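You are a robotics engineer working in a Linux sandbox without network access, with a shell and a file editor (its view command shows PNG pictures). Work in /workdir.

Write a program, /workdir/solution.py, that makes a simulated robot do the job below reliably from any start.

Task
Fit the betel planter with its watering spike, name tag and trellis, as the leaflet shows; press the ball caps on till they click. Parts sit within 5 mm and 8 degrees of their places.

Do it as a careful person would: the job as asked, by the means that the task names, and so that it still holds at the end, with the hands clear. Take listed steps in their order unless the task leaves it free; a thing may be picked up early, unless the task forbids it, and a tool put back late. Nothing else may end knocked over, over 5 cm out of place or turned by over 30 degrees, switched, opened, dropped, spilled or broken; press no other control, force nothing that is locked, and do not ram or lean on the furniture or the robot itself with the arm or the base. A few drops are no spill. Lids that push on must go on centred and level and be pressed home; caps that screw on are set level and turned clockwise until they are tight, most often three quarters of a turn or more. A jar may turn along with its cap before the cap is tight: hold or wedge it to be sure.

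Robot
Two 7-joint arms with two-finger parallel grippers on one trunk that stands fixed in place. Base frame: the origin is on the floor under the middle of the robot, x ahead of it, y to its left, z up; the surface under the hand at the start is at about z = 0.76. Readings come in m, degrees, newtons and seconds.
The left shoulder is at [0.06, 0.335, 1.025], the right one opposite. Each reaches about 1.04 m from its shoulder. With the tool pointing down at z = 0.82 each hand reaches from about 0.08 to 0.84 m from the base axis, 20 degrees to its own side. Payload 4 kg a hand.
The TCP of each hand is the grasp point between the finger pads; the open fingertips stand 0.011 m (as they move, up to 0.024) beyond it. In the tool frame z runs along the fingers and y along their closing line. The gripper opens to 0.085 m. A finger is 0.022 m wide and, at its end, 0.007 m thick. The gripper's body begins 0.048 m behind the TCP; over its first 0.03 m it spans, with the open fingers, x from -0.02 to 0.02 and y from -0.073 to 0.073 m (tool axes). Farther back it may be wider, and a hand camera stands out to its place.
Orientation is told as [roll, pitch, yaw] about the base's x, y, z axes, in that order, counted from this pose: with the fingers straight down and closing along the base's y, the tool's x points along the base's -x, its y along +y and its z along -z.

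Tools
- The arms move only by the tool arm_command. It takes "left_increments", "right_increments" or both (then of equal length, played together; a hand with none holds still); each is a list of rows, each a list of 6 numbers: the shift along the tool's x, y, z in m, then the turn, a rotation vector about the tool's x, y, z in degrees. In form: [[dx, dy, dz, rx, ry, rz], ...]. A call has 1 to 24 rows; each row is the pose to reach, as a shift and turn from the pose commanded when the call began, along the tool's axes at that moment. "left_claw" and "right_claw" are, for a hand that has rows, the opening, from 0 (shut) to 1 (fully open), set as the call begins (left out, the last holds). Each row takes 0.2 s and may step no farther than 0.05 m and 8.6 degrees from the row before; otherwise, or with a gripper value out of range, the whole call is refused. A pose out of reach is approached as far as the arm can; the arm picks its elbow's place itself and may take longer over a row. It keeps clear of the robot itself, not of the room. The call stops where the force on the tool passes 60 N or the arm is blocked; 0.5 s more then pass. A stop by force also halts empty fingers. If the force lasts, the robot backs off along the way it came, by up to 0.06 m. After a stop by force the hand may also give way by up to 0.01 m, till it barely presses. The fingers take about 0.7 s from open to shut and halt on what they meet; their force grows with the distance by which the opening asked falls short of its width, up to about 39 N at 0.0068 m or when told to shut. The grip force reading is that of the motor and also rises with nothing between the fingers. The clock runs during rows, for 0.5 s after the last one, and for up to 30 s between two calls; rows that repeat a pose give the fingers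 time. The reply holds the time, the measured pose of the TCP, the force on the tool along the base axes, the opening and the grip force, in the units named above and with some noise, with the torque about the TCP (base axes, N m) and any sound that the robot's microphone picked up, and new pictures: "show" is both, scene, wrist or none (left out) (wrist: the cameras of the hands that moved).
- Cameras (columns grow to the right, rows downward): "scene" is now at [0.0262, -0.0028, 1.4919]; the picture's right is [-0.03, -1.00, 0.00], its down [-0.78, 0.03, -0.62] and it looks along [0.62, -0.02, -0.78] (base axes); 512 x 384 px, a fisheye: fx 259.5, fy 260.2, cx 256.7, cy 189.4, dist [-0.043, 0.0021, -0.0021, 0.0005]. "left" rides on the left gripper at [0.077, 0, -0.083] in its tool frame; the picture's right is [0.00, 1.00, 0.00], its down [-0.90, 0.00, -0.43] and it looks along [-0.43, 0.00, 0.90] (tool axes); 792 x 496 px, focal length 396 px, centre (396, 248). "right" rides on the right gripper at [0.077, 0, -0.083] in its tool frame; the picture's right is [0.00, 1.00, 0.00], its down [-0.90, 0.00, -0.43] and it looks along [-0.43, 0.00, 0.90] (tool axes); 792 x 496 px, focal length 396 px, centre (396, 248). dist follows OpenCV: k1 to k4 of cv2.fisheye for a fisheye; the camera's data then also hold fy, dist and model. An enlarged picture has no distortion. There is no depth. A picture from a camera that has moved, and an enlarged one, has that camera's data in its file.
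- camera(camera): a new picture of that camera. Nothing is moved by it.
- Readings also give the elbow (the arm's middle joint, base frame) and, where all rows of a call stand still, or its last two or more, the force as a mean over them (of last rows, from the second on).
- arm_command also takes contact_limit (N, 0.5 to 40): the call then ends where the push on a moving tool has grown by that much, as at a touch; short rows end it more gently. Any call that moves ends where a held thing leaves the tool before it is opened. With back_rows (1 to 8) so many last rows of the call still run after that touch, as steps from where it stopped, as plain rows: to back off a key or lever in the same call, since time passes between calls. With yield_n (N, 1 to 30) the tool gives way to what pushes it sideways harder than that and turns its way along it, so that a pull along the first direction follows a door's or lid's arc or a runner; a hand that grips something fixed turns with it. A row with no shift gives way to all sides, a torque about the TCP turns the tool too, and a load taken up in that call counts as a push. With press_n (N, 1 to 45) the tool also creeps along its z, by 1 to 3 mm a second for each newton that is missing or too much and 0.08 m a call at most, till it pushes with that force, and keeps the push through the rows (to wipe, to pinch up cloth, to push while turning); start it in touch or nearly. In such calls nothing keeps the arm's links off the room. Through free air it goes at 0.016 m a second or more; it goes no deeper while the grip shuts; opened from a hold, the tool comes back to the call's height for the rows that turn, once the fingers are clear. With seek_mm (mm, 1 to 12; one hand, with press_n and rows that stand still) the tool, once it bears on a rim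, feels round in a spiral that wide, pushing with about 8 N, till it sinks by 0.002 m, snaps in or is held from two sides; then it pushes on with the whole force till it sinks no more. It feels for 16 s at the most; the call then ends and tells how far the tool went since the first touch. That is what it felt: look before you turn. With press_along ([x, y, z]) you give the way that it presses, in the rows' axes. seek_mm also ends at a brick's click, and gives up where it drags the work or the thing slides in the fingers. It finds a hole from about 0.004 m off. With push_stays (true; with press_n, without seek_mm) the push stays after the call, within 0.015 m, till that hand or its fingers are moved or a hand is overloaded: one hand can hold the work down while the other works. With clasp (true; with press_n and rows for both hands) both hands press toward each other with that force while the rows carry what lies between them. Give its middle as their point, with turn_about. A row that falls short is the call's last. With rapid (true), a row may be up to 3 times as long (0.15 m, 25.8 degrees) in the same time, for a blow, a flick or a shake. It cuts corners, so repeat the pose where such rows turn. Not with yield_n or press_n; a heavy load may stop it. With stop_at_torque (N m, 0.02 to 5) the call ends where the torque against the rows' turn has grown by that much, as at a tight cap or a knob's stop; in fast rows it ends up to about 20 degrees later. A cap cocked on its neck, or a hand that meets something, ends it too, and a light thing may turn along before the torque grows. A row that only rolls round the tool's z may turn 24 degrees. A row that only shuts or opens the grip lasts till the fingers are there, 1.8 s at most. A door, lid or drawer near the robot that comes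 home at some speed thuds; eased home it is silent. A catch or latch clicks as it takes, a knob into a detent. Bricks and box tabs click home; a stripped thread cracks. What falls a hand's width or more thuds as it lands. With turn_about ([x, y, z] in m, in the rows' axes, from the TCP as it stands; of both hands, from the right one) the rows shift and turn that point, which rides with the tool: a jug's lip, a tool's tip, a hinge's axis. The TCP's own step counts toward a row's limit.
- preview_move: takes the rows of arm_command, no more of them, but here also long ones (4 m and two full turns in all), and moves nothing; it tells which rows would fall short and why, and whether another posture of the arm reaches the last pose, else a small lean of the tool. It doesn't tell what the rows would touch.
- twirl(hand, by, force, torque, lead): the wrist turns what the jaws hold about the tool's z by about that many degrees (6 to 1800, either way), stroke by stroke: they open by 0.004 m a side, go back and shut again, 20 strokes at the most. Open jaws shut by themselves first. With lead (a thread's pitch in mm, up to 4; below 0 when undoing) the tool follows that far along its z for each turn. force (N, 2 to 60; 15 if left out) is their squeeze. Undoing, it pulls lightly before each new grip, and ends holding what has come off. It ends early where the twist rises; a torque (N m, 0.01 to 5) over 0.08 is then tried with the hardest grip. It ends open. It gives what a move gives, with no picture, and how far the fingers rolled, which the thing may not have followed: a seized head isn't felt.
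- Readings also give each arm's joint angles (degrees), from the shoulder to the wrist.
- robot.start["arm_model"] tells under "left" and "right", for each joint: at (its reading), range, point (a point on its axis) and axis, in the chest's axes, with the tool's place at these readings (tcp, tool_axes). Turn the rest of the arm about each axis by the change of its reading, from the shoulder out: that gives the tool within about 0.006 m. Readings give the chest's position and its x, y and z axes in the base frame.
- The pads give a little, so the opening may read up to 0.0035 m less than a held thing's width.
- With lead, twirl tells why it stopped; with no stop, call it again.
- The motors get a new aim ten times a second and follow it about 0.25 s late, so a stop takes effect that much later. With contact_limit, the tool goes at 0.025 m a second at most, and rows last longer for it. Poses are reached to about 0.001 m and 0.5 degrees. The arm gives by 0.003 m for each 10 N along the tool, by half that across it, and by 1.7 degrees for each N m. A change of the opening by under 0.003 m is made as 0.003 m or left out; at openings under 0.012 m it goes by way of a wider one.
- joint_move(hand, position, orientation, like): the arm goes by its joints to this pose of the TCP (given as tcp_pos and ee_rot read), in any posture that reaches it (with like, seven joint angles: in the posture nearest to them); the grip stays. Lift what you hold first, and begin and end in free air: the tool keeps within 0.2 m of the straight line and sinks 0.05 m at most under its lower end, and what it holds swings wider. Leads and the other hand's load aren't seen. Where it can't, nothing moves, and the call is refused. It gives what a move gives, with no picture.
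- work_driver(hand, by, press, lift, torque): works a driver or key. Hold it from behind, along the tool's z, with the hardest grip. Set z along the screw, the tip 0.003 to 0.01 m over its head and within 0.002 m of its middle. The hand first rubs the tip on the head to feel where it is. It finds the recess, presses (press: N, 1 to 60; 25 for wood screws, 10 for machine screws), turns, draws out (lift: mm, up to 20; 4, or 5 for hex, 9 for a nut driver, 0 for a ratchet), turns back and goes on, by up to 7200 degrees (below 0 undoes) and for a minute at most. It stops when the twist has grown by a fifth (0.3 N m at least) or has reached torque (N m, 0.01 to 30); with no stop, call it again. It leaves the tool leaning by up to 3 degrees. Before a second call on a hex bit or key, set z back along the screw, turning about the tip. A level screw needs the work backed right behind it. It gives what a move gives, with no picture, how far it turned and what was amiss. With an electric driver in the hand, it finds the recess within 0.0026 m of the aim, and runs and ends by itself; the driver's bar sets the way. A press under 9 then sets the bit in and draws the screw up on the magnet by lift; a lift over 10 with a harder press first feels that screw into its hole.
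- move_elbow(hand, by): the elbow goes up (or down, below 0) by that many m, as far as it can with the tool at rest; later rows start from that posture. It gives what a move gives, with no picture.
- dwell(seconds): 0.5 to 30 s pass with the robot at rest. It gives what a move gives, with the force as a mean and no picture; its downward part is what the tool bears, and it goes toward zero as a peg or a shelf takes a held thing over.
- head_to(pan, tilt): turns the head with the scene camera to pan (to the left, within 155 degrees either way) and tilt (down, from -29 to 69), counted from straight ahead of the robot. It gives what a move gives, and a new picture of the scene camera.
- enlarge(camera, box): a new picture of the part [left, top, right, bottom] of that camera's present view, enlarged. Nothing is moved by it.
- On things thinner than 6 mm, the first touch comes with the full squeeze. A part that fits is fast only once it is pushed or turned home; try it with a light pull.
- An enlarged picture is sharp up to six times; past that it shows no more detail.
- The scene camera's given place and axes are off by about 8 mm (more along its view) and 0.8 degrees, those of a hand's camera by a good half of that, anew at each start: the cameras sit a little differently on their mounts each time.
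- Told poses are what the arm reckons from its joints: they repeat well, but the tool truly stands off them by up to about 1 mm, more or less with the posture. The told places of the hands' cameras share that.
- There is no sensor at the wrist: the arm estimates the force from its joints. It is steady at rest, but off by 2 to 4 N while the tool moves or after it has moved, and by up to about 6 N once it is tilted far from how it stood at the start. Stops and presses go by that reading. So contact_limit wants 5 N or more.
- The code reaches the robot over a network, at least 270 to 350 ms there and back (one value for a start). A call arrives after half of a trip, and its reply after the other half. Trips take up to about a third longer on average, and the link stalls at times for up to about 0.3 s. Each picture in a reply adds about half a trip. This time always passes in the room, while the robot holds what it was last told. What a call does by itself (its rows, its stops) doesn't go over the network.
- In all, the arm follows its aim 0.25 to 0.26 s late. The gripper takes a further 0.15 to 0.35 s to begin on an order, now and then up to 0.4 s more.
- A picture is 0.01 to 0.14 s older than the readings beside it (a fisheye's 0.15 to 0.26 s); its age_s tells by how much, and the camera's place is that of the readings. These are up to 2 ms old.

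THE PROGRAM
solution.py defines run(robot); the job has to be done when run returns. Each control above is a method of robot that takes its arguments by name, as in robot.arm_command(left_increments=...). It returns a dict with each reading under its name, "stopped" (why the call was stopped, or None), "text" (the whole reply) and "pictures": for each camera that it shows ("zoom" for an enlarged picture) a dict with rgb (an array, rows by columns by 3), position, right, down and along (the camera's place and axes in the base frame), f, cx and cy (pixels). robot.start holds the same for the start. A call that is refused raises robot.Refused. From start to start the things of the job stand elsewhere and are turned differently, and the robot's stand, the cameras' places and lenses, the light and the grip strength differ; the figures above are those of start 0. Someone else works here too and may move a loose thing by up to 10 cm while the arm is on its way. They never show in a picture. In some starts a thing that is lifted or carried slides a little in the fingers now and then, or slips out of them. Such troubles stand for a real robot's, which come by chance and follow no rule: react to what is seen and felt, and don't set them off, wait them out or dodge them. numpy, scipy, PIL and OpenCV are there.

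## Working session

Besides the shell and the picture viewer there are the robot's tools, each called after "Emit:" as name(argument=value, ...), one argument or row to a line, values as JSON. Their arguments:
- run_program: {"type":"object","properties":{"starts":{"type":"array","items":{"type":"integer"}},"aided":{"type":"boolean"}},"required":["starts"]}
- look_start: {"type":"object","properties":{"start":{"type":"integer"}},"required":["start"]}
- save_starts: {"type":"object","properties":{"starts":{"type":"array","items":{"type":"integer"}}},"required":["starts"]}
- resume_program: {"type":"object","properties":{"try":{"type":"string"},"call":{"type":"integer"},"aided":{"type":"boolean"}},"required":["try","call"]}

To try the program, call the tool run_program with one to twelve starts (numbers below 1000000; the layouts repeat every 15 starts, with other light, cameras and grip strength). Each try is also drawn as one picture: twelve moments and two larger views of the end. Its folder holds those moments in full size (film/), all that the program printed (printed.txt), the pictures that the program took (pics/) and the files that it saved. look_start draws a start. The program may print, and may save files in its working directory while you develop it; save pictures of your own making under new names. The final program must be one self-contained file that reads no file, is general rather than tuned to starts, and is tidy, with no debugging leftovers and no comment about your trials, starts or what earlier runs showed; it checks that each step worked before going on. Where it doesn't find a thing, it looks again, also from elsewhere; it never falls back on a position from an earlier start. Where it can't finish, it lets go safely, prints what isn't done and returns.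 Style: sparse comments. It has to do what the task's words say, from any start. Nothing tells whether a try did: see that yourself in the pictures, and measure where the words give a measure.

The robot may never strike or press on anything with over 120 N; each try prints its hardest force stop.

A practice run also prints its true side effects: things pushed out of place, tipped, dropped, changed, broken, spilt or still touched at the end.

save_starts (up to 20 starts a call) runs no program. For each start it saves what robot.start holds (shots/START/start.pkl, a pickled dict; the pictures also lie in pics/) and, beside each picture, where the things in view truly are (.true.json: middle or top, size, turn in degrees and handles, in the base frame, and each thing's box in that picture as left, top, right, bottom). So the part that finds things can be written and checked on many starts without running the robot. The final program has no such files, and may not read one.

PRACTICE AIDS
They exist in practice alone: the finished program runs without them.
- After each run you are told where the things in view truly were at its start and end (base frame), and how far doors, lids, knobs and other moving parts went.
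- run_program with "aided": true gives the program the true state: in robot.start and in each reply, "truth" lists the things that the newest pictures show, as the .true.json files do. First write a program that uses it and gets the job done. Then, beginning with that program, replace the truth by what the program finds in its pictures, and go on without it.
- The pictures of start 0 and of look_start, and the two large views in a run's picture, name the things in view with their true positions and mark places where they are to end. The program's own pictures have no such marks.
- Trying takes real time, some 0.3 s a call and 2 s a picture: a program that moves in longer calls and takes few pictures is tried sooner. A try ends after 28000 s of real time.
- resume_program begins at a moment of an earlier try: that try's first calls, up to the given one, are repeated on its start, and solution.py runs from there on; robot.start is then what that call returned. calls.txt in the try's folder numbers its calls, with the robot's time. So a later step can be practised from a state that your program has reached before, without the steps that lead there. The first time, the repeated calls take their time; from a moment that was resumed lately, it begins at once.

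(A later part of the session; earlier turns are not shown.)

```bash
cd /workdir; sed -n 1,460p src/e_job.py
```

```text
# ---------------------------------------------------------------- the table

DISH_SLIDE = 33 * MM
SHOULDER, REACH = (0.06, 0.335), 0.77


class World:
    """What is known of the table. keep_out holds spaces that the arms avoid but that hide nothing."""

    def __init__(self):
        self.table, self.cloth = 0.76, None
        self.fixed, self.loose, self.mounted, self.unmoved_dishes = {}, [], [], []
        self.keep_out = {'unknown': Thing('unknown', frame((0.38, 0, self.table)))}

    @property
    def solids(self):
        return [*self.fixed.values(), *self.loose, *self.mounted]

    @property
    def things(self):
        return [*self.solids, *self.keep_out.values()]

    @contextlib.contextmanager
    def keeping_out(self, thing):
        """Has the arms avoid a thing that may or may not be there."""
        self.keep_out[thing] = thing
        try:
            yield thing
        finally:
            del self.keep_out[thing]

    def room(self, hands, balls, ignoring=None):
        things = [thing for thing in self.things if thing is not ignoring]
        return clearance(apply(hands, balls[:, :3]), balls[:, 3], things, self.table).min(-1)

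    def put_planter(self, pose):
        if 'planter' not in self.fixed:
            self.fixed.update(planter=Thing('planter', pose), plant=Thing('plant', pose))
        change = pose @ inv(self.fixed['planter'].pose)
        for thing in (self.fixed['planter'], self.fixed['plant'], *self.mounted):
            thing.pose = change @ thing.pose

    def find(self, kind, views, count=1):
        levels = [self.table + {'planter': 0, 'rack': 0, 'rung': 14}.get(kind, 5) * MM]
        others = [thing for thing in self.solids if kind in PARTS or thing.kind != kind]
        if kind == 'planter':
            others = self.loose
        found = find(kind, views, others, self.table, levels, count, lambda p: 0.33 < p[0] < 1 and abs(p[1]) < 0.85)
        if kind in PARTS and len(found) < count:
            planter = self.fixed['planter']
            found += find(kind, views, others + found, self.table, [self.table + 78 * MM], count - len(found),
                          lambda p: norm(p - planter.centre) < 0.14)
        log('find', kind, *[f'{t.support:.2f} {(t.centre / MM).round(1)} t{np.arccos(t.pose[2, 2].clip(-1, 1)) / DEG:.0f}' for t in found])  #dev
        return found

    def count(self, kind):
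        return sum(part.kind == kind and part.sure for part in self.loose + self.mounted)

    def gone(self, thing, views):
        """True if the views should show the thing and do not, or if it was only a guess."""
        if sum(len(view.outline(thing, self.solids)[0]) for view in views) < 40:
            return False
        others = [other for other in self.solids if other is not thing]
        support = fit(Thing(thing.kind, thing.pose), views, others, (2, 2, 2, 1, 1, 2), reach=3 * MM)
        if support < 0.55: log('gone?', thing.kind, support)  #dev
        return support < 0.45 or not thing.sure

    def take_stock(self, views, in_hand=None):
        """Checks the things that the views should show, and looks in them for those that are missing."""
        if 'planter' not in self.fixed or self.gone(self.fixed['planter'], views):
            for planter in self.find('planter', views):
                self.put_planter(planter.pose)
        if 'planter' not in self.fixed:
            return
        if 'rack' not in self.fixed or self.gone(self.fixed['rack'], views):
            self.fixed.update(('rack', rack) for rack in self.find('rack', views))
        self.loose = [part for part in self.loose if not self.gone(part, views)]
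        for kind, count in PARTS.items():
            missing = count - self.count(kind) - (kind == in_hand)
            if missing > 0:
                self.loose += self.find(kind, views, missing)
        canes = [[part.pose[:3, 3] for part in self.loose if part.kind == kind and part.pose[2, 2] > 0.98]
                 for kind in ('long cane', 'short cane')]
        if len(canes[0]) == len(canes[1]) == 2:
            back, front = np.mean(canes, 1)
            heading = spin(np.arctan2(*(back - front)[1::-1]) / DEG - 90)
            self.fixed['stand'] = Thing('stand', frame((*(back + front)[:2] / 2, self.table)) @ heading
                                        @ offset(*-np.mean(STAND_PEGS, 0)))

    def on_brink(self, part):
        """True for a part that lies on the cane board, so near its edge that a jolt would roll it off."""
        if 'stand' not in self.fixed:
            return False
        x, y, z = np.abs(apply(inv(self.fixed['stand'].pose), part.centre)) / MM
        return z > 15 and -8 < max(x - 150, y - 110) < 3

    def free_ground(self, P, margin):
        """True if the ground is level and free at the points P and that far round them."""
        P = P[:, None] + margin * np.array([spin(a)[:3, 0] * r / 4 for a in range(0, 360, 30) for r in range(1, 5)])
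        return (self.cloth.at(self.cloth.bare, P).min() > 0.03
                and clearance(P - 2 * MM * UP, 0, self.solids, self.table).max() < 0
                and clearance(P + 6 * MM * UP, 0, self.things, self.table).min() > 5 * MM)

    def freeing_pushes(self, part):
        """(room won, place, shift) for pushes at an end of a part on the table; its other end is taken to lag."""
        P, others = part.surface, [thing for thing in self.things if thing is not part]
        axis = np.r_[np.linalg.svd(np.cov(P[:, :2].T))[2][0], 0]
        for inward, heading, length in itertools.product((axis, -axis), range(0, 360, 20), (0.04, 0.07)):
            along, end = spin(heading)[:3, 0], P[P @ inward < (P @ inward).min() + 12 * MM]
            rear = end[end @ along < (end @ along).min() + 3 * MM].mean(0)
            swing = np.clip(cross(along, inward)[2] * length / np.ptp(P @ inward), -1, 1) / DEG
            Q = np.array([apply(frame(rear + s * length * along) @ spin(s * swing), P - rear) for s in np.arange(6) / 5])
            room = np.min([clearance(Q, 0, others, 0), self.cloth.at(self.cloth.bare, Q) - Cloth.RIM,
                           REACH - norm(np.abs(Q[..., :2]) - SHOULDER)], 0).clip(max=0.05)
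            won = room[-1].mean() - room[0].mean()
            if along @ inward > -0.1 and won > 4 * MM and room.min() > room[0].min() - 6 * MM:
                yield won, rear, length * along

    def dish_pushes(self, dish, part):
        """(angle off the best, place on the rim with x inward) for sliding a dish off a part without crowding anything."""
        away, radius = np.arctan2(*(dish.centre - part.centre)[1::-1]) / DEG, dish.shape.radius
        rim = dish.centre + Rim.HEIGHT / 3 * UP + radius * np.array([spin(a)[:3, 0] for a in range(0, 360, 5)])
        others = [thing for thing in self.things if thing.kind not in ('dish', 'clutter') and thing is not part]
        for aside in (-50, -40, -30, 30, 40, 50):
            place = dish.pose @ spin(away + aside) @ frame(-radius * EX)
            before, after = (clearance(rim + d * place[:3, 0], 0, others, 0).min() for d in (0, DISH_SLIDE))
            if after > min(before, 0.01) - MM:
                yield abs(aside), place

    def laybys(self, part):
        """Some places to lay the part down at: the rails for a rung, then the roomy and near ones."""
        if part.kind == 'rung' and 'rack' in self.fixed:
            others = [other for other in self.loose if other is not part]
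            rails = [self.fixed['rack'].pose @ offset(0, y, 19.5) @ turned for y in (-10, -70) for turned in turns('rung')]
            yield Layby([pose for pose in rails if clearance(Thing('rung', pose).surface, 0, others, 0).min() > 0.015])
        grid = itertools.product(np.arange(0.49, 0.78, 0.03), np.arange(-0.6, 0.61, 0.03), (0, 8 * MM))
        spots = sorted(np.array(list(grid)) + self.table * UP, key=lambda spot: norm(spot - part.centre))
        for margin in (0.05, 0.03, 0.015):
            choices = ([pose for pose in lying_poses(part.kind, spot)
                        if self.free_ground(Thing(part.kind, pose).surface[::7] * (1, 1, 0) + spot * UP, margin)]
                       for spot in spots if self.free_ground(spot[None], margin))
            yield from map(Layby, itertools.islice(filter(None, choices), 0, 13, 6))


class Seat:
    """A part's place: depth under the mouths, which are (thing, point on it in mm).

    The part is let go at one of the heights shy above its place; the tag slides home where the leaves bar the hand.
    """

    def __init__(self, kind, depth, *mouths):
        self.kind, self.depth, self.mouths = kind, depth * MM, mouths
        heights = {'tag': [-1, 12, 20, 26], 'spike': [-1, 14], 'cap': [1.5]}.get(kind, [-1])
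        self.shy = MM * np.array([height for height in heights if height < 0.65 * depth])
        self.part, self.clicked = Thing(kind, self.pose), False

    @property
    def entries(self):
        return np.array([apply(thing.pose, np.array(point) * MM) for thing, point in self.mouths])

    @property
    def pose(self):
        entries = self.entries
        along = entries[1] - entries[0] if len(entries) == 2 else self.mouths[0][0].pose[:3, 0]
        return frame(entries.mean(0) - UP * self.depth) @ spin(np.arctan2(along[1], along[0]) / DEG)

    @property
    def poses(self):
        return self.pose @ turns(self.kind)

    def misfit(self, pose):
        """How far a part in that pose is above its place and beside it, at its worst foot."""
        feet = apply(pose, [(x * MM, 0, 0) for x in (PEGS if self.kind == 'rung' else [0])])
        d = feet[:, None] - (self.entries - UP * self.depth)
        return d[..., 2].mean(1).max(), norm(d[..., :2]).min(1).max()


class Layby:
    """Poses in which a part may be laid down, to be taken again."""

    depth, shy = 0.0, np.zeros(1)

    def __init__(self, poses):
        self.poses = np.reshape(poses, (-1, 4, 4))


def lying_poses(kind, spot):
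    """The ways to lay a part down at a spot."""
    tilt = {'spike': 73, 'cap': 96}.get(kind, 90)
    attitudes = {'tag': [(90, 0), (-90, 0)], 'rung': [(0, 0), (55, 0), (-55, 0)]}.get(kind, [(0, tilt), (0, -tilt)])
    shape = SHAPES[kind]
    for R in (resting_axes(*attitude, yaw) for attitude in attitudes for yaw in range(0, 360, 30)):
        yield frame(spot + UP * (1.5 * MM + shape.height(R)), R) @ frame(-shape.centre)


# ---------------------------------------------------------------- the job

# Per kind, the ways to grip it: the place between the pads (closing along its y), the width in mm, and a cost.
GRIPS = {
    'spike': [(offset(z=56), 36, 0), (offset(z=21), 15.6, 3)],
    'tag': [(offset(x, 0, 68 + abs(x) / 3), 4, abs(x) / 20) for x in (0, -10, 10, -18, 18)]
           + [(offset(z=68) @ spin(90), 46, 5)],
    'long cane': [(offset(z=99), 17, 0), (offset(z=60), 17, 2)],
    'short cane': [(offset(z=60), 17, 0)],
    'rung': [(offset(x, 0, 4), 22, abs(x) / 25) for x in (0, -40, 40)],
    'cap': [(offset(z=20.5), 22.6, 0)],
}
# More ways, good only for getting a part out of an awkward place.
SPARE_GRIPS = {
    'spike': [],
    'tag': [(offset(z=z) @ spin(90), 12, 6) for z in (14, 38)]
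           + [(offset(x, 0, 65) @ spin(90, EX), 26, 5) for x in (-18, 18)],
    'long cane': [(offset(z=z), 17, 3) for z in (8, 30, 80)] + [(offset(z=134), 9, 4)],
    'short cane': [(offset(z=z), 17, 3) for z in (8, 32)] + [(offset(z=83), 9, 4)],
    'rung': [(offset(x, 0, 4), 22, 3) for x in (-88, -64, 64, 88)]
            + [(offset(x, 0, 4) @ spin(90, EX), 8, 5) for x in (-50, 0, 50)],
    'cap': [(offset(z=6), 17, 3), (offset(z=15.5) @ spin(90, EX), 31, 3)],
}
# How far in mm the fingertips reach past that place, how far it lies off the pads' middle, and a cost.
BITES = [(12, 0, 0), (8, 0, 0.3), (6, 5, 0.7), (6, -5, 0.7), (5, 0, 1), (2.5, 0, 2.5), (2, 6, 3), (2, -6, 3),
         (0, 0, 4), (0, 10, 4), (0, -10, 4)]
OPEN_TO_TAKE, OPEN_TO_LEAVE, LIFT = 14 * MM, 8 * MM, 55 * MM
EASY = 11  # a plan that costs more is cramped or has gone wrong before

Plan = collections.namedtuple('Plan', 'arm part pose hand width q goal')
Placing = collections.namedtuple('Placing', 'pose shy q')


def grasps(kind, spare):
    """(cost, the hand's pose on the part, the width between the pads)."""
    grips = GRIPS[kind] + SPARE_GRIPS[kind] * spare
    for (place, width, cost), tilt, (past, off, shallow) in itertools.product(grips, range(-180, 180, 10), BITES):
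        # The pads have to reach past a round part's axis, at a pinch only with one corner.
        corner = past * abs(np.sin(tilt * DEG)) + (11 - abs(off)) * abs(np.cos(tilt * DEG))
        if past > 4 or not SHAPES[kind].round.all() or (spare and corner > 3.5):
            hidden_foot = 'cane' in kind and 28 < tilt < 58
            hand = place @ hand_pose((0, 0, 0), 0, tilt) @ offset(off, 0, past - finger_reach(width * MM) / MM)
            yield cost + shallow + hidden_foot + abs(tilt - 5) / 35, hand, width * MM


def nudges(kind):
    """Shifts in mm with which a part is lowered till it finds its opening, the likeliest first."""
    if kind == 'tag':
        # Its slot is narrow, and it shows only its edge in the hand: it may have tipped between the pads unseen.
        grid = itertools.product((0, 1, -8, 8), np.arange(-3, 3.1, 0.5))
        return sorted(grid, key=lambda shift: 0.6 * abs(shift[0]) ** 0.5 + abs(shift[1]))[:44]
    grid = np.array(list(itertools.product(range(-8, 9, 2), repeat=2)))
    return grid[np.argsort(norm(grid * (1, 1.9)))[:17]]


class Job:
    def __init__(self, robot):
        self.world = World()
        self.left, self.right = self.arms = [Arm(robot, name, self.world) for name in ('left', 'right')]
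        self.arm, self.seats, self.doubt, self.misses = self.right, [], None, []

    # ------------------------------------------------------------ looking

    def park(self):
        side = self.arm.chain.side
        if not self.arm.visit([hand_pose((0.3, 0.58 * side, self.world.table + 0.34), 55 * side, 5)]):
            raise NoWay(f'the {self.arm.name} arm cannot be moved aside')

    def use(self, arm):
        if arm is not self.arm:
            self.park()
            self.arm = arm

    def best_arm(self, ways, room, penalty):
        """The arm, the way and the posture that cost least; None if neither arm can work along any of the ways."""
        options = []
        for arm in self.arms:
            cost, q = arm.postures(ways, room)
            cost += penalty + 0.3 * np.abs(q - arm.q).max(1) + (arm is not self.arm)
            options.append((cost.min(), arm, ways[cost.argmin()], q[cost.argmin()]))
        cost, *best = min(options, key=lambda option: option[0])
        log('BEST', best[0].name, cost, best[1][0, :3, 2])  #dev
        self.cost = cost  #dev
        return best if np.isfinite(cost) else None

    def tour(self, arm):
        self.use(arm)
        arm.jaws(FULLY_OPEN)
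        side, views = arm.chain.side, []
        for x, y, z, heading, tilt in ((0.52, 0.47, 0.33, 70, 5), (0.62, 0.42, 0.33, 0, 25), (0.55, 0.28, 0.3, -15, 55),
                                       (0.62, 0.1, 0.33, 0, 25), (0.6, 0.2, 0.3, -80, 5)):
            goals = [hand_pose((x, y * side, self.world.table + z + up), heading * side, tilt) for up in (0, 0.07, 0.13)]
            if arm.visit(goals, np.arange(3)):
                views.append(arm.look())
        return views

    def survey(self):
        world, views = self.world, []
        for arm in self.arms:
            views += self.tour(arm)
            arm.camera.white = white_balance([view for view in views if view.camera is arm.camera])
        pairs = common_marks(views)
        world.table = calibrate([arm.camera for arm in self.arms], pairs, world.table)
        world.take_stock(views)
        for y in (0, 0.25, -0.25):
            if 'planter' not in world.fixed:
                world.take_stock(self.look_at(np.array([0.68, y, world.table]), 0.45))
        if 'planter' not in world.fixed:
            raise Failed('the planter is not to be seen')
        world.cloth = Cloth(views, world.table, world.fixed.values())
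        world.unmoved_dishes = list(world.cloth.dishes(views))
        world.fixed.update(enumerate(world.unmoved_dishes))
        planter = world.fixed['planter'].pose[:3, 3]
        leaflet = leaflet_pose(pairs, world.table, planter[0] + 0.12)
        if leaflet is None:
            leaflet = frame(planter + 0.16 * EX) @ spin(25, EY)
        log('leaflet', leaflet[:3, 3], leaflet[:3, 0])  #dev
        world.keep_out = {'leaflet': Thing('leaflet', leaflet),
                          'clutter': Thing('clutter', frame((max(leaflet[0, 3] + 0.12, 0.95), 0, world.table)))}
        log('dishes', *[f'{t.centre} {t.shape.radius}' for t in world.things if t.kind == 'dish'])  #dev

    def look_at(self, point, distance, slant=0):
        """Pictures of a point from three sides, past what is held: from above, or with slant more from the side."""
        arm, views = self.arm, []
        if not arm.hold and arm.gap < 0.04:
            arm.jaws(0.05)
        towards = np.arctan2(point[1] - SHOULDER[1] * arm.chain.side, point[0]) / DEG
        for heading, tilt, aside in ((-30, 40, -0.35), (0, 12, 0.35), (30, 40, 0.35)):
            goals, penalty = [], []
            for turned, tilted, farther in itertools.product((0, -25, 25), (0, 15, 30), (0, 0.08, 0.16)):
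                hand = hand_pose(point, towards + heading + turned, tilt + abs(slant - tilted))
                camera = hand @ arm.camera.on_hand
                sight = camera[:3, :3] @ (aside if arm.hold else 0, 0, 1)
                goals.append(shifted(hand, point - camera[:3, 3] - (distance + farther) * sight))
                penalty.append(abs(turned) / 25 + tilted / 15 + farther / 0.08)
            if arm.visit(goals, np.array(penalty)):
                views.append(arm.look())
        return views

    def look_down_at(self, point):
        return self.look_at(np.r_[point[:2], self.world.table + 0.03], 0.38)

    def sights(self, marks, hover, q):
        """For each (thing, point), a pose left and one right of hover from which the camera sees it well."""
        arm, side, chosen = self.arm, hover[:3, 1], []
        shifts = np.array([s * side + ahead * cross(side, UP) + up * UP for s in (-0.06, -0.035, 0.035, 0.06)
                           for ahead in np.arange(-0.16, 0.13, 0.04) for up in (0, 0.04, 0.08)])
        way = np.stack([shifted(np.tile(hover, (len(shifts), 1, 1)), shifts * s) for s in (1, 0.8, 0.6, 0.4, 0.2)], 1)
        room = self.world.room(way, arm.balls)
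        postures, spare = arm.chain.solve(way[:, 0], np.tile(q, (len(way), 1)), 12, 0.2)
        usable = np.flatnonzero((room.min(1) > 2 * MM) & (room[:, 0] > 6 * MM) & (spare > 3))
        for thing, point in marks:
            worth = np.zeros(len(shifts))
            for i in usable:
                view = arm.view_from(way[i, 0])
                view.fingers[:, 3] += 3 * MM
                P = view.outline(thing, self.world.solids, [GREEN, WOOD] if arm.hold else None)[0]
                worth[i] = (norm(P - point) < 0.022).sum() / (1 + (norm(shifts[i]) / (0.14 if arm.hold else 0.07)) ** 2)
            for half in np.split(np.arange(len(shifts)), 2):
                if worth[half].max() > 3:
                    chosen.append(half[worth[half].argmax()])
        log('sights', *[(shifts[i] / MM).round() for i in chosen])  #dev
        return [(way[i, 0], postures[i]) for i in dict.fromkeys(chosen)] or [(hover, q)]

    def look_round(self, marks, hover, q):
        """Goes toward hover and takes pictures of the marks from beside it."""
        arm, views = self.arm, []
        for pose, posture in self.sights(marks, hover, arm.posture(hover, q)):
            if views:
                arm.move(hover, pose)
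            else:
                arm.travel(pose, posture)
            views.append(arm.look())
        return views

    def look_held(self):
        """Renews where the held part's foot points; it may have sunk and tipped between the pads."""
        hold, view, solids = self.arm.hold, self.arm.look(), self.world.solids
        view.held, taken, side = [], view.hand @ hold.anchor, view.hand[:3, 1]
        ahead = unit(cross(side, UP))
        pads = frame(apply(view.hand, 12 * MM * UP), np.stack([ahead, side, cross(ahead, side)], 1))

        def fitted(slide, slack):
            part = Thing(hold.kind, pads @ slide @ inv(pads) @ taken)
            support = fit(part, [view], solids, slack, 3 * MM, pivot=pads)
            log('in hand', support, (part.pose - taken)[:3, 3] @ pads[:3, :3] / MM, rotvec(part.pose[:3, :3] @ taken[:3, :3].T) @ pads[:3, :3] / DEG)  #dev
            return support * len(np.unique(view.project(view.outline(part, solids)[0]) // 4, axis=0)), part.pose

        proof, pose = fitted(np.eye(4), (0.2, 1.5, 0.2, 0.7, 0.2, 0.7))
        # A cap lies in the fingers' shadow: its outline cannot tell a slide.
        if hold.kind != 'cap':
            better, slid = max((fitted(offset(z=-4) @ spin(tipped, EY), (0.3, 1.5, 2, 0.7, 1.5, 0.7))
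                                for tipped in (0, -3, 3)), key=lambda found: found[0])
            if better > 1.13 * proof:
                log('SLID', better / max(proof, 1), (slid - taken)[:3, 3] @ pads[:3, :3] / MM, rotvec(slid[:3, :3] @ taken[:3, :3].T) @ pads[:3, :3] / DEG)  #dev
                pose = slid
        shot(view, [Thing(hold.kind, pose)], solids, 'held', anchor=hold.anchor)  #dev
        hold.grip = inv(view.hand) @ shifted(pose, UP * (taken - pose)[2, 3])

    def check(self, seat, views):
        """Looks for the part at its seat; True if it sits there. One that is hung up there counts as loose."""
        world, found, place = self.world, [], Thing(seat.kind, seat.pose).centre
        proof = 0.4 if seat.part in world.mounted else 0.7 if seat.kind == 'tag' else 0.5
        world.mounted = [part for part in world.mounted if part is not seat.part]
        world.loose = [part for part in world.loose if part.kind != seat.kind or norm(part.centre - place) > 0.05]
        for high in np.arange(0, seat.depth + 5 * MM, 9 * MM):
            part = Thing(seat.kind, shifted(seat.pose, UP * high))
            fit(part, views, world.solids, (2, 2, 3, 2, 2, 2))
            found.append((fit(part, views, world.solids, (1, 1, 1, 1, 1, 1), reach=2 * MM) - high * 2, part))
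        support, part = max(found, key=lambda f: f[0])
        high, aside = seat.misfit(part.pose)
        log('SEATED', seat.kind, support, high / MM, aside / MM)  #dev
        for view in views: shot(view, [part], world.solids, 'seated')  #dev
        if support > proof and -8 * MM < high < 5 * MM and aside < 4.5 * MM:
            seat.part.pose = seat.pose
            world.mounted.append(seat.part)
            return True
        if support > 0.3 and len(views) > 1 and refine(part, views, world.solids, world.table) > 0.5:
            world.loose.append(part)
        seat.clicked = False
        return False

    def clear_up(self, seat):
        """Looks again where something was not as expected, and everywhere if a part is still missing."""
        world, doubt, self.doubt = self.world, self.doubt, None
        if self.arm.hold:
            if doubt is not None:
                world.take_stock(self.look_down_at(doubt), self.arm.hold.kind)
            return
        with world.keeping_out(Thing(seat.kind, seat.pose)) as seated:
            if doubt is not None and norm((doubt - seated.centre)[:2]) < 0.15:
                self.check(seat, self.look_at(seated.centre, 0.3, 30))
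            if doubt is not None and seat.part not in world.mounted:
                world.take_stock(self.look_down_at(doubt))
            for arm in sorted(self.arms, key=lambda arm: arm is not self.arm):
                if seat.part not in world.mounted and world.count(seat.kind) < PARTS[seat.kind]:
                    world.take_stock(self.tour(arm))

    # ------------------------------------------------------------ taking

    def placings(self, arm, target, grip, width, part=None, leeway=0.0):
        """Cost and posture for putting a part into each pose of the target, for each height of letting go."""
        seated, ups = target.poses @ inv(grip), target.depth + np.array([0.005, 0.02])
        way = np.vstack([np.concatenate([ways(shifted(seated, UP * shy), (0, 0.02, 0.05), ((target.depth - shy) / 2,)),
                                         ways(seated, (), ups)], 1) for shy in target.shy])
        near, room = arm.chain.within_reach(way).all(1), np.zeros(len(way))
        room[near] = self.world.room(way[near], hand_balls(width, width + OPEN_TO_LEAVE), part).min(1) + leeway
        cost, q = arm.postures(way, room)
        return cost + np.repeat(target.shy, len(seated)) / 0.02, q

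    def plan(self, part, target, limit):
        """The easiest way to take the part so that it can be put into the target; None if all cost over the limit."""
        world, best, poses = self.world, None, part.pose @ turns(part.kind)
        options = [(cost + 8 * max(-part.centre[1] * arm.chain.side, 0), arm, hand, width)
                   for cost, hand, width in grasps(part.kind, isinstance(target, Layby)) for arm in self.arms]
        for cost, arm, hand, width in sorted(options, key=lambda option: option[0]):
            if cost + 0.8 > limit:
                break
            way = ways(poses @ hand, (0, 0.015, 0.035, 0.06, 0.1), (0.025, LIFT))
            room = np.where(arm.chain.within_reach(way).all(1), world.room(way[:, 0], hand_balls(width), part), -1)
            free = room > BRUSH
            if free.any():
                room[free] = np.minimum(room[free], world.room(way[free], hand_balls(width + OPEN_TO_TAKE)).min(1))
            if room.max() <= BRUSH or cost + 9 * (room.max() < 0.8 * MM) > limit:
                continue
```

```bash
cd /workdir; sed -n 460,904p src/e_job.py
```

```text
                continue
            placing, q_there = self.placings(arm, target, inv(hand), width, part)
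            if np.isinf(placing).all():
                continue
            taking, q = arm.postures(way, room)
            taking += world.cloth.risk(way[:, 0], hand_balls(width + OPEN_TO_TAKE))
            for miss in self.misses:
                apart = np.abs(way[:, 0] - miss)
                taking += (apart[:, :3, 3].max(1) < 0.02) * (1.5 + 2.5 * (apart[:, :3, :3].max((1, 2)) < 0.3))
            total = cost + (taking + 0.2 * np.abs(q - arm.q).max(1))[:, None] + placing
            total += 0.4 * np.abs(q[:, None] - q_there).max(2)
            if total.min() < limit:
                limit, (start, goal) = total.min(), divmod(total.argmin(), len(placing))
                best = Plan(arm, part, poses[start], hand, width, q[start], goal)
        if best: self.cost = limit  #dev
        return best

    def confirm(self, plan, views):
        """Renews the pose of the part that is about to be taken; it has to lie much as planned."""
        part, planned = plan.part, Thing(plan.part.kind, plan.pose)
        others = [thing for thing in self.world.solids if thing is not part]
        part.close_ups = part.close_ups[-3:] + views
        refine(part, part.close_ups, others, self.world.table)
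        support = fit(Thing(part.kind, part.pose), views[-1:], others, (0.2,) * 6, reach=2 * MM)
        log('before taking', support, (part.centre - planned.centre) / MM, np.arccos(part.pose[2, 2].clip(-1, 1)) / DEG)  #dev
        for view in views: shot(view, [part], others, 'take')  #dev
        if support < 0.4:
            self.world.loose.remove(part)
            self.doubt = planned.centre
            raise Failed(f'the {part.kind} is not where it was')
        part.sure |= support > 0.6
        if norm(part.centre - planned.centre) > 8 * MM or norm(part.pose[2, :3] - plan.pose[2, :3]) > 8 * DEG:
            raise Failed(f'the {part.kind} lies otherwise than was thought')

    def take(self, plan):
        arm, part, part.pose, hand, width, q, _ = plan
        log('PLAN', part.kind, self.cost, arm.name, 'tilt', np.arctan2(hand[0, 2] + hand[1, 2], -hand[2, 2]) / DEG, 'at', (hand[:3, 3] / MM).round(), 'tool', (part.pose @ hand)[:3, 2])  #dev
        self.use(arm)
        arm.jaws(width + OPEN_TO_TAKE)
        above = part.pose @ hand @ offset(z=-100)
        self.confirm(plan, self.look_round([(part, (part.pose @ hand @ offset(z=12))[:3, 3])], above, q))
        arm.move(above, part.pose @ hand @ offset(z=-55))
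        self.confirm(plan, [arm.look()])
        self.world.loose.remove(part)
        self.doubt = part.centre
        # For a flat tag the fingertips go right down to the ground.
        goal = shifted(part.pose @ hand, -1.5 * MM * UP * (np.ptp(part.surface[:, 2]) < 6 * MM))
        arm.line(goal, step=5 * MM, contact_limit=8)
        if norm((arm.pose - goal)[:3, 3]) < 3 * MM:
            arm.jaws(0)
        log('gap', arm.gap / MM, width / MM)  #dev
        # Too wide a gap means that something else was caught along with the part.
        if not width - min(3 * MM, width / 2) < arm.gap < width + MM:
            self.misses.append(goal)
            arm.jaws(width + OPEN_TO_TAKE)
            arm.line(goal @ offset(z=-80))
            raise Failed(f'the {part.kind} was not caught')
        # The jaws centre the part along their closing line.
        grip = shifted(inv(hand), (inv(arm.pose) @ part.pose - inv(hand))[:3, 3] * (1, 0, 1))
        arm.hold, self.doubt = Hold(part.kind, grip, width), None
        arm.move(shifted(goal, UP * LIFT), step=0.012)

    def detour(self, part, targets, limit):
        """A plan that takes the part to a layby from which it can go on to a target, and that layby.

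        Without a limit, any layby will do in the end.
        """
        first = None
        for layby in self.world.laybys(part):
            for _ in range(min(len(layby.poses), 6)):
                if not (plan := self.plan(part, layby, limit)):
                    break
                pose, layby.poses = layby.poses[plan.goal], np.delete(layby.poses, plan.goal, 0)
                if not targets or any(self.plan(Thing(part.kind, pose), target, limit) for target in targets):
                    return plan, Layby(pose)
                first = first or (plan, Layby(pose))
        return first if np.isinf(limit) else None

    def move_aside(self, part, targets, limit):
        """Lays the part down where it is free and easy to take; False if there is no way to."""
        detour = self.detour(part, targets, limit)
        if detour:
            self.take(detour[0])
            self.lay_down(detour[1])
        return bool(detour)

    def shoves(self, part, won, rear, push):
        """Ways for the shut fingers: down behind the part, up to it, on by push and away; their room and their cost."""
        world, balls, heading = self.world, hand_balls(0), np.arctan2(push[1], push[0]) / DEG
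        hands = np.array([frame(rear) @ spin(heading) @ offset(y=beside) @ spin(lean, spin(toward)[:3, 0])
                          @ hand_pose((0, 0, 0), turned, 0) @ offset(z=-finger_reach(0) / MM)
                          for beside, lean, toward, turned in itertools.product(
                              (0, -7, 7), (10, 22, 35), range(0, 360, 45), range(0, 360, 90))])
        low = (apply(hands, balls[:, :3])[..., 2] - balls[:, 3]).min(1)
        hands = shifted(hands, np.outer(world.table + 1.5 * MM - low, UP))
        starts = np.vstack([shifted(hands, -back * unit(push)) for back in (0.012, 0.017, 0.025)])
        clear = world.room(starts, balls) > MM
        starts, hands = starts[clear], np.tile(hands, (3, 1, 1))[clear]
        way = np.concatenate([ways(starts, (0.08, 0.05, 0.02, 0), ()), np.stack([hands, shifted(hands, push / 2)], 1),
                              ways(shifted(hands, push), (0, 0.06), ())], 1)
        B = apply(way, balls[:, :3])
        to_part = clearance(B[:, :5], balls[:, 3], [part], 0).min(2)
        room = clearance(B, balls[:, 3], [thing for thing in world.things if thing is not part], 0).min((1, 2))
        risk = world.cloth.risk(way, balls).max(1)
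        room[(to_part[:, :4].min(1) < 2 * MM) | (to_part[:, 4] > -MM) | (risk > 6)] = -1
        return way, room, risk + (to_part[:, 4].clip(-0.01) - won) / (3 * MM) + 5 * hands[:, 2, 2]

    def shoving(self, part):
        """The best arm to push a part on the table into the open, its way and its posture; or None."""
        if part.surface[:, 2].min() > self.world.table + 4 * MM:
            return None
        options = [self.shoves(part, *push) for push in self.world.freeing_pushes(part)]
        if not options:
            return None
        way, room, penalty = map(np.concatenate, zip(*options))
        likely = np.argsort(penalty - room.clip(max=8 * MM) / (2 * MM))[:300]
        return self.best_arm(way[likely], room[likely], penalty[likely]) if len(likely) else None

    def shove(self, part):
        """Frees a part that lies too close to something for a finger to get between; False if there is no way to."""
        if not (best := self.shoving(part)):
            return False
        arm, (above, _, _, behind, touch, _, end, _), q = best
        log('SHOVE', part.kind, part.centre, behind[:3, 3], end[:3, 3], end[:3, 2])  #dev
        self.use(arm)
        arm.jaws(0)
        arm.travel(above, q)
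        self.world.loose.remove(part)
        self.doubt = part.centre + (end - touch)[:3, 3] / 2
        if not arm.line(behind, step=5 * MM, contact_limit=8):
            arm.line(touch, end, step=4 * MM, contact_limit=8)
        arm.line(arm.aim @ offset(z=-60), step=0.012)
        return True

    def slide_dish(self, part):
        """Slides a dish a little, and only once, off a part that has got under its rim; False if that is not done."""
        world = self.world
        dish = next((d for d in world.unmoved_dishes if -0.015 < norm(part.centre - d.centre) - d.shape.radius < 0.02), None)
        pushes = list(world.dish_pushes(dish, part)) if dish else []
        if not pushes:
            return False
        # The slanted fingers meet the rim with their side edges, 7 mm ahead of their tips' middle.
        asides, places = map(np.array, zip(*pushes))
        path = [(-10, 80), (-10, 30), (-10, 10), (0, 10), (DISH_SLIDE / MM, 10), (DISH_SLIDE / MM - 30, 70)]
        way = np.stack([places @ offset(x - 7, 0, z) @ hand_pose((0, 0, 0), 0, 25) @ offset(z=-finger_reach(0) / MM)
                        for x, z in path], 1)
        if not (best := self.best_arm(way, world.room(way, hand_balls(0), dish).min(1), asides / 10)):
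            return False
        arm, (above, _, behind, touch, end, _), q = best
        log('SLIDE DISH', dish.centre, touch[:3, 3], end[:3, 3])  #dev
        self.use(arm)
        arm.jaws(0)
        arm.travel(above, q)
        world.unmoved_dishes.remove(dish)
        world.cloth.strange[norm(world.cloth.points - part.centre) < 0.1] = -0.05
        self.doubt, along = part.centre, unit((end - touch)[:3, 3])
        if not arm.line(behind, step=5 * MM, contact_limit=8):
            arm.line(end, step=3 * MM, contact_limit=12)
            dish.pose = shifted(dish.pose, along * max((arm.pose - touch)[:3, 3] @ along, 0))
            arm.line(shifted(arm.aim, -5 * MM * along))
        arm.line(arm.aim @ offset(z=-70), step=0.012)
        return True

    def fetch(self, seat):
        """Takes a part for the seat; one that lies awkwardly is only put down better."""
        world, targets = self.world, [seat]
        parts = [part for part in world.loose if part.kind == seat.kind]
        if not parts:
            raise Lost(f'no loose {seat.kind} is to be seen')
        parts.sort(key=lambda part: norm(part.centre - seat.pose[:3, 3]) - part.sure)
        # A fallen tag offers only its edges; back in its holder it can be taken by its faces.
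        if seat.kind == 'tag' and parts[0].pose[2, 2] < 0.7 and 'rack' in world.fixed:
            targets.insert(0, Seat('tag', 30, (world.fixed['rack'], (*TAG_HOLDER, 38))))
        for limit in (EASY, EASY + 6, np.inf):
            if np.isinf(limit) and any(self.slide_dish(part) or self.shove(part) for part in parts):
                return
            for target, part in itertools.product(targets, parts):
                if plan := self.plan(part, target, limit):
                    self.take(plan)
                    if target is not seat:
                        self.insert(target)
                        self.release()
                    return
            if any(self.move_aside(part, targets, limit) for part in parts):
                return
        world.loose.remove(parts[0])
        self.doubt = parts[0].centre
        raise Lost(f'the {seat.kind} cannot be reached')

    # ------------------------------------------------------------ placing

    def holding(self):
        arm = self.arm
        if arm.hold and arm.gap < arm.hold.width - min(4 * MM, arm.hold.width / 2):
            log('DROPPED', arm.gap / MM)  #dev
            arm.hold, self.doubt = None, arm.pose[:3, 3]
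        return arm.hold is not None

    def release(self):
        arm = self.arm
        width, arm.hold, self.doubt = arm.hold.width, None, arm.hold.part(arm.pose).centre
        arm.jaws(width + OPEN_TO_LEAVE)
        arm.move(arm.aim @ offset(z=-50), step=0.015)

    def easiest_placing(self, target):
        """Which of the target's poses the held part is best put into, from what height, in what posture; or None."""
        arm = self.arm
        for leeway in (0, 3 * MM):
            cost, q = self.placings(arm, target, arm.hold.anchor, arm.hold.width, leeway=leeway)
            cost += 0.5 * np.abs(q - arm.q).max(1)
            if np.isfinite(cost.min()):
                shy, pose = divmod(cost.argmin(), len(target.poses))
                return Placing(pose, target.shy[shy], q[cost.argmin()])
        return None

    def lay_down(self, *laybys):
        arm = self.arm
        for layby in itertools.chain(laybys, self.world.laybys(arm.hold.part(arm.pose))):
            # A tag that is held by its faces is set down on its foot, leaning so that it tips over into the layby.
            if arm.hold.width < 6 * MM:
                layby = Layby([pose @ spin(-60 * pose[2, 1], EX) for pose in layby.poses])
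            if len(layby.poses) and (placing := self.easiest_placing(layby)):
                goal = layby.poses[placing.pose] @ inv(arm.hold.grip)
                above = shifted(goal, 0.03 * UP)
                log('LAY DOWN', goal[:3, 3], layby.poses[placing.pose][:3, 2])  #dev
                with contextlib.suppress(NoWay):
                    arm.travel(above, arm.posture(above, placing.q))
                    arm.line(goal, step=4 * MM, contact_limit=8)
                    return self.release()
        raise NoWay(f'the {arm.hold.kind} cannot be laid down')

    def measure(self, seat, views):
        """Renews the poses of the things that bear the seat; False if the views do not show them there."""
        world = self.world
        for thing, _ in seat.mouths:
            seen, others = Thing(thing.kind, thing.pose), [t for t in world.solids if t is not thing]
            if thing.kind == 'planter':
                fit(seen, views, others, (5, 5, 2, 0.2, 0.2, 3), reach=7 * MM)
                support = fit(seen, views, others, (1.5, 1.5, 1.5, 0.1, 0.1, 1), reach=2 * MM, only=[GREEN])
            else:
                fit(seen, views, others, (4, 4, 1, 1, 1, 1), reach=7 * MM)
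                support = fit(seen, views, others, (1, 1, 0.5, 0.5, 0.5, 1), reach=2 * MM)
            log('measure', thing.kind, support, (seen.centre - thing.centre) / MM, rotvec(seen.pose[:3, :3] @ thing.pose[:3, :3].T) / DEG)  #dev
            for view in views: shot(view, [seen], others, 'target')  #dev
            if support < 0.3:
                return False
            if thing.kind == 'planter':
                world.put_planter(seen.pose)
            else:
                thing.pose = seen.pose
        return True

    def insert(self, seat):
        """Aims the held part at its seat and lowers it, a little aside each time that it meets a rim."""
        arm, placing = self.arm, self.easiest_placing(seat)
        if not placing:
            raise NoWay(f'the {seat.kind} cannot be brought to its place')

        def above(height, nudge=np.eye(4)):
            if not self.holding():
                raise Failed(f'the {seat.kind} slipped out')
            return shifted(seat.poses[placing.pose] @ nudge @ inv(arm.hold.grip), UP * height)

        log('place', above(0)[:3, 2], 'shy', placing.shy / MM)  #dev
        marks, clear = [(thing, entry) for (thing, _), entry in zip(seat.mouths, seat.entries)], seat.depth + 0.012
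        if not self.measure(seat, self.look_round(marks, above(clear + 0.006), placing.q)):
            # In some grips the camera faces away from the place.
            if not self.measure(seat, self.look_at(seat.entries.mean(0), 0.25)):
                self.doubt = seat.pose[:3, 3]
                raise Failed(f'the place for the {seat.kind} is not where it was')
            arm.travel(above(clear + 0.006), arm.posture(above(clear + 0.006), placing.q))
        arm.move(above(clear + 0.006), above(clear))
        # A hard touch would turn the tag between the pads.
        if seat.kind == 'tag':
            step, touch = 1.5 * MM, 6
        else:
            step, touch = 4 * MM, 8
            self.look_held()

        def lower(*goals):
            arm.line(*goals, step=step, contact_limit=touch)
            log('INSERT', seat.kind, x, y, 'high', (arm.pose @ arm.hold.grip - seat.poses[placing.pose])[2, 3] / MM, apply(inv(seat.poses[placing.pose]), (arm.pose @ arm.hold.grip)[:3, 3])[:2] / MM, arm.reply[arm.name + '_force'])  #dev
            return (arm.pose @ arm.hold.grip - seat.poses[placing.pose])[2, 3]

        arm.sounds, rims, enough = '', [seat.depth], max(0.65 * seat.depth, placing.shy + 2 * MM)
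        for x, y in nudges(seat.kind):
            arm.move(above(clear, offset(x, y)))
            high = lower(above(placing.shy, offset(x, y)))
            rims.append(high)
            # A tag that jams with its foot in the slot is turned upright there.
            for foot in sorted((x, x - 4, x + 4), key=abs):
                if seat.kind == 'tag' and enough <= high < np.median(rims[:-1]) - 3 * MM:
                    upright = offset(0, y, 70) @ spin(-foot / 70 / DEG, EY) @ offset(z=-70)
                    high = lower(above(high + 2 * MM, upright), above(placing.shy, upright))
            if high < enough or 'snap' in arm.sounds:
                return
            clear = max(max(high, rims[-1], np.median(rims)) + 5 * MM, seat.depth + 9 * MM)
            arm.move(shifted(arm.aim, UP * (clear - high)), step=0.01)
        arm.move(above(seat.depth + 0.02))
        raise Failed(f'the {seat.kind} does not go in')

    def place(self, seat):
        arm = self.arm
        self.insert(seat)
        self.release()
        seat.clicked, views = 'snap' in arm.sounds, [arm.look()]
        # Seen edge on, a fallen tag looks much like one that stands.
        if seat.kind == 'tag':
            with self.world.keeping_out(Thing('tag', seat.pose)) as tag:
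                views += self.look_round([(tag, apply(tag.pose, 60 * MM * UP))], arm.aim, arm.q)
        if not self.check(seat, views):
            raise Failed(f'the {seat.kind} does not sit in its place')
        self.doubt = None

    def pressing(self, seat):
        """The best arm to press the cap, the hand's poses from the touch up, and the posture."""
        tilts, headings = np.array(list(itertools.product((0, 15, 30, 45, 60, 75), range(-180, 180, 20)))).T
        # A tilted hand sets the lower edge of its fingertips on the cap's axis, so that the cap stays level.
        hands = np.array([hand_pose(seat.pose[:3, 3] + 32.5 * MM * UP, heading, tilt)
                          @ offset(min(tilt, 10), 0, -finger_reach(0) / MM) for tilt, heading in zip(tilts, headings)])
        way = ways(hands, (), (0, 0.02, 0.04))
        best = self.best_arm(way, self.world.room(way, hand_balls(0), seat.part).min(1), tilts / 15)
        if not best:
            raise NoWay('the cap cannot be reached from above')
        return best

    def press(self, seat):
        """Presses the cap from above with shut fingers, harder each time, till it snaps on."""
        arm, (touch, *_, hover), q = self.pressing(seat)
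        self.use(arm)
        arm.jaws(0)
        cap = Thing('cap', shifted(seat.pose, 1.5 * MM * UP))
        views = self.look_round([(seat.part, seat.part.centre)], hover, q)
        self.doubt, arm.sounds = seat.pose[:3, 3], ''
        support = fit(cap, views, [t for t in self.world.solids if t is not seat.part], (3, 3, 0.5, 0.2, 0.2, 1), 6 * MM)
        log('press aim', support, (cap.pose - seat.pose)[:3, 3] / MM)  #dev
        for view in views: shot(view, [cap], [t for t in self.world.solids if t is not seat.part], 'press')  #dev
        if support < 0.3:
            raise Failed('the cap is not on its pin')
        arm.move(hover)
        for ahead in (0, 2 * MM, -2 * MM):
            aim = shifted(touch, (cap.centre - seat.part.centre) * [1, 1, 0] + ahead * cross(touch[:3, 1], UP))
            arm.move(shifted(aim, 8 * MM * UP), shifted(aim, 3 * MM * UP), step=0.01)
            for force in (10, 16, 22, 28, 33, 39, 45):
                stopped = arm.press_down(force)
                log('press', force, (arm.pose - aim)[:3, 3] / MM, rotvec(arm.pose[:3, :3] @ aim[:3, :3].T) / DEG, arm.reply[arm.name + '_force'], stopped)  #dev
                if stopped or 'snap' in arm.sounds or norm((arm.pose - aim)[:3, 3]) > 7 * MM:
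                    break
            arm.move(shifted(arm.aim, 10 * MM * UP), step=2 * MM)
            if 'snap' in arm.sounds:
                seat.clicked, self.doubt = True, None
                break
        arm.move(hover)
        if not seat.clicked:
            raise Failed('the cap did not click')

    # ------------------------------------------------------------ the whole

    def done(self, seat):
        return seat.part in self.world.mounted and (seat.clicked or seat.kind != 'cap')

    def mount(self, seat):
        world, trouble, again = self.world, None, False
        for _ in range(12):
            try:
                if self.holding() and trouble and (again or self.doubt is None):
                    with contextlib.suppress(NoWay):
                        self.lay_down()
                if self.doubt is not None or world.count(seat.kind) < PARTS[seat.kind]:
                    self.clear_up(seat)
                if not self.holding() and seat.part not in world.mounted:
                    trouble = self.fetch(seat)
                if self.holding():
                    self.place(seat)
                if seat.part in world.mounted and not self.done(seat):
                    self.press(seat)
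            except Failed as failure:
                log('FAILED', failure)  #dev
                if isinstance(failure, Lost) and isinstance(trouble, Lost):
                    raise
                trouble, again = failure, bool(trouble)
            if self.done(seat):
                return
        raise trouble or Failed(f'the {seat.kind} cannot be taken the right way')

    def secure_caps(self):
        world = self.world
        for _ in range(5):
            for cap in [part for part in world.loose if part.kind == 'cap' and world.on_brink(part)][:1]:
                log('SECURE', cap.centre)  #dev
                with contextlib.suppress(Failed):
                    if not self.move_aside(cap, (), EASY):
                        return
                if self.holding():
                    self.lay_down()
                if self.doubt is not None:
                    world.take_stock(self.look_down_at(self.doubt))
                    self.doubt = None

    def assemble(self):
        world = self.world
        self.survey()
        planter = world.fixed['planter']
        far_first = sorted(PEGS, key=lambda x: -x * planter.pose[0, 0])
        lower = [Seat('long cane', 25, (planter, (x, 0, 115))) for x in far_first]
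        joints = [(seat.part, (0, 0, 143)) for seat in lower]
        upper = [Seat('short cane', 25, joint) for joint in joints]
        tips = [(seat.part, (0, 0, 89)) for seat in upper]
        self.seats = [Seat('spike', 35, (planter, (*SOCKET, 80))), Seat('tag', 40.5, (planter, (*SLOT, 80.5))),
                      *lower, Seat('rung', 33, *joints), *upper, Seat('rung', 19, *tips),
                      *(Seat('cap', 11, tip) for tip in tips)]
        for seat in self.seats:
            if seat is lower[0]:
                self.secure_caps()
            self.mount(seat)
        views = self.look_at(planter.pose[:3, 3] + 0.16 * UP, 0.42, 30)
        for seat in self.seats:
            for view in views: shot(view, [seat.part], world.solids, 'final')  #dev
            if world.gone(seat.part, views):
                self.doubt = seat.part.centre
                self.mount(seat)

    def finish(self):
        """Puts down what is still held and takes the hand away."""
        with contextlib.suppress(Failed):
            if self.holding():
                self.lay_down()
        with contextlib.suppress(Failed):
            if self.holding():
                self.arm.line(shifted(self.arm.aim, -0.4 * UP), step=5 * MM, contact_limit=6)
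                self.release()
        with contextlib.suppress(Failed):
            self.park()


def run(robot):
    robot = Logged(robot)  #dev
    job = Job(robot)
    try:
        job.assemble()
        print('DONE', robot.time)  #dev
    except Failed as failure:
        left = [seat.kind for seat in job.seats if not job.done(seat)]
        print(f'Not finished: {failure}. Not fitted: {", ".join(left) or "all parts"}.')
    job.finish()
```

```bash
cd /workdir; ls runs | tail -12; d=$(ls -d runs/061*304); ls $d; grep -n "SHOVE" $d/log.txt | head; cat dev/looks.py
```

```text
058_start1058
058_start1059
059_start1054
060_start1059
061_start300
061_start301
061_start302
061_start303
061_start304
061_start305
061_start306
061_start307
calls.pkl
calls.txt
film
film.png
log.txt
pics
printed.txt
shots.pkl
solution.py
truth.pkl
174:[315   739s] SHOVE long cane [0.85 0.14 0.77] [0.82 0.07 0.79] [0.83 0.12 0.79] [ 0.33 -0.47 -0.82]
# looks.py RUN:call,call ... -> /tmp/s.png, the pictures taken at (or last before) these calls
exec(open('/workdir/dev/shots.py').read().split("if __name__")[0])
ims=[]
for a in sys.argv[1:]:
    r,cs=a.split(':'); run=glob.glob(f'/workdir/runs/{r}')[0]; S=[s for s in load_shots(run) if s['name']=='look']
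    for c in map(int,cs.split(',')):
        s=[s for s in S if s['call']<=c][-1]; v,_,_=view_of(run,s); im=cv2.resize((255*(v.rgb/255.)**0.8).astype('u1'),None,fx=.66,fy=.66,interpolation=cv2.INTER_AREA)
        cv2.putText(im,f"{run[-4:]} {s['call']}",(4,14),0,0.5,(255,255,0),1); ims.append(im)
pack(ims,'/tmp/s.png')
```

```bash
cd /workdir; d=$(ls -d runs/061*304); sed -n 140,215p $d/log.txt | cut -c1-220; sed -n 305,335p $d/calls.txt | cut -c1-260
```

```text
[266   642s] gap 16.5 17.0
[267   644s] place [ 0.17 -0.05 -0.98] shy -1.0
[267   644s] sights [54. 48.  0.] [-16. -58.  40.]
[267   644s] travel left 25 1 1 [ 10.   7.  -2. -21.   1.  13.  11.] [  4.  52. -17.  40.  16.  80. -13.]
[268   646s] PRACTICE DROP long cane 0.56 [0.75 0.23 0.94]
[269   648s]    heard: thud
[271   651s] FAILED practice drop
[271   651s] DROPPED 0.0
[272   653s] travel left 25 1 3 [-68.   7. -65.  80. -33. -80.  95.] [-64.  60. -83. 119. -16.   0.  82.]
[276   661s] travel left 25 1 3 [ 63. -45.  55. -22.  27.  29. -91.] [ -1.  15. -28.  97.  21.  29. -19.]
[280   669s] travel left 25 1 3 [  36.   17.   -4.   19.   79.   48. -121.] [  36.   32.  -31.  116.  100.   78. -140.]
[284   679s] SEATED long cane 0.05 1.37 1.29
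[284   679s] travel left 25 1 3 [ -77.    1.  -19.  -28. -103.  -40.  184.] [-41.  32. -49.  89.  -3.  37.  44.]
[288   692s] travel left 25 1 1 [ 36.  -1.  24. -18.  21.  17. -56.] [ -5.  31. -24.  71.  18.  54. -12.]
[290   696s] travel left 25 1 2 [ 14.  -4.  -4.  18.  40.  -0. -72.] [ 10.  27. -27.  88.  56.  54. -83.]
[293   703s] find long cane 0.79 [848.2 140.  769.7] t90
[293   703s] PLAN long cane 0.72 left tilt 10.0 at [ -2.   0. 111.] tool [ 0.15  0.09 -0.98]
[294   707s] sights [-18.  30.  -0.] [ 18. -30.   0.]
[294   707s] travel left 25 1 1 [-25.  14.  13. -28. -42.  16.  54.] [-15.  41. -14.  61.  15.  70. -29.]
[298   713s] before taking 0.87 [-1.1   0.56  1.78] 0.01
[300   715s] before taking 0.85 [-1.11  0.54  2.59] 0.01
[302   720s] gap 16.7 17.0
[303   722s] place [ 0.17 -0.05 -0.98] shy -1.0
[303   722s] sights [54. 48.  0.] [-16. -58.  40.]
[303   722s] travel left 25 1 2 [ 22.  11.  -7. -34.   2.  22.  27.] [ 12.  58. -18.  23.  16.  91.  -4.]
[308   729s] measure planter 0.79 [-0.34  2.54  0.54] [0.06 0.21 0.25]
[310   732s] in hand 0.79 [-0.65  0.03 -0.19] [ 0.7   0.16 -0.06]
[310   732s] in hand 0.83 [-0.76  0.08 -1.43] [0.71 0.42 0.  ]
[310   732s] in hand 0.82 [-0.72  0.08 -1.18] [ 0.72  0.3  -0.01]
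[310   732s] in hand 0.82 [-0.74  0.07 -1.73] [0.7  0.53 0.01]
[312   736s] INSERT long cane 0 0 high 0.97 [-0.19 -0.3 ] [-1.5, 0.8, 4.4]
[315   739s] SEATED long cane 0.84 1.38 0.19
[315   739s] == SEAT long cane []
[315   739s] BEST left -5.73 [ 0.33 -0.47 -0.82]
[315   739s] SHOVE long cane [0.85 0.14 0.77] [0.82 0.07 0.79] [0.83 0.12 0.79] [ 0.33 -0.47 -0.82]
[316   771s] travel left 25 3 3 [-20.  16. -15.  13. -12. -40. -75.] [ -6.  63. -33.  57.   4.  41. -87.]
[323   791s] travel left 25 1 2 [-13. -21.  -9.  11.   3.   3. 119.] [-21.  44. -40.  64.   3.  46.  38.]
[326   799s] travel left 25 1 1 [ 28.   6.  21. -29.  15.  23. -45.] [  7.  50. -19.  35.  18.  70.  -7.]
[328   804s] travel left 25 1 2 [ 36.  -8.  49.  29.  -9. -21. -39.] [ 43.  41.  32.  65.   7.  48. -45.]
[331   809s] find long cane 0.82 [857.2 163.3 769.1] t90
[331   809s] BEST left inf [ 0.31  0.21 -0.93]
[331   809s] FAILED the long cane cannot be reached
[331   809s] travel left 25 1 2 [-64.   4. -71.  -2.  -4.  -0.  84.] [-21.  45. -40.  63.   3.  47.  38.]
[334   846s] travel left 25 1 1 [ 28.   6.  20. -30.  15.  24. -45.] [  7.  51. -19.  33.  17.  71.  -6.]
[336   849s] travel left 25 1 2 [ 35.  -9.  50.  31. -11. -23. -39.] [ 42.  42.  31.  63.   7.  48. -45.]
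[339   854s] find long cane 0.79 [857.5 163.1 768.1] t90
[339   854s] BEST left inf [ 0.31  0.21 -0.93]
[339   854s] FAILED the long cane cannot be reached
[339   854s] GAVE UP long cane the long cane cannot be reached
[339   854s] travel left 25 1 3 [-100.  -40.  -44.   32.   -6.   30.   35.] [-58.   1. -13.  95.   1.  78. -10.]
305 726.1 s joint_move
306 726.4 s camera
307 728.6 s arm_command
308 729.0 s camera
309 731.6 s arm_command
310 732.0 s camera
311 733.3 s arm_command
312 736.1 s arm_command
313 737.5 s arm_command
314 739.2 s arm_command
315 739.5 s camera
316 771.1 s arm_command
317 774.0 s joint_move
318 777.8 s joint_move
319 779.4 s joint_move
320 783.4 s arm_command
321 787.3 s arm_command
322 789.3 s arm_command
323 791.0 s arm_command
324 795.1 s joint_move
325 799.1 s joint_move
326 799.5 s camera
327 803.7 s joint_move
328 804.1 s camera
329 806.5 s joint_move
330 808.6 s joint_move
331 809.0 s camera
332 842.3 s joint_move
333 845.5 s joint_move
334 845.8 s camera
335 849.3 s joint_move
```

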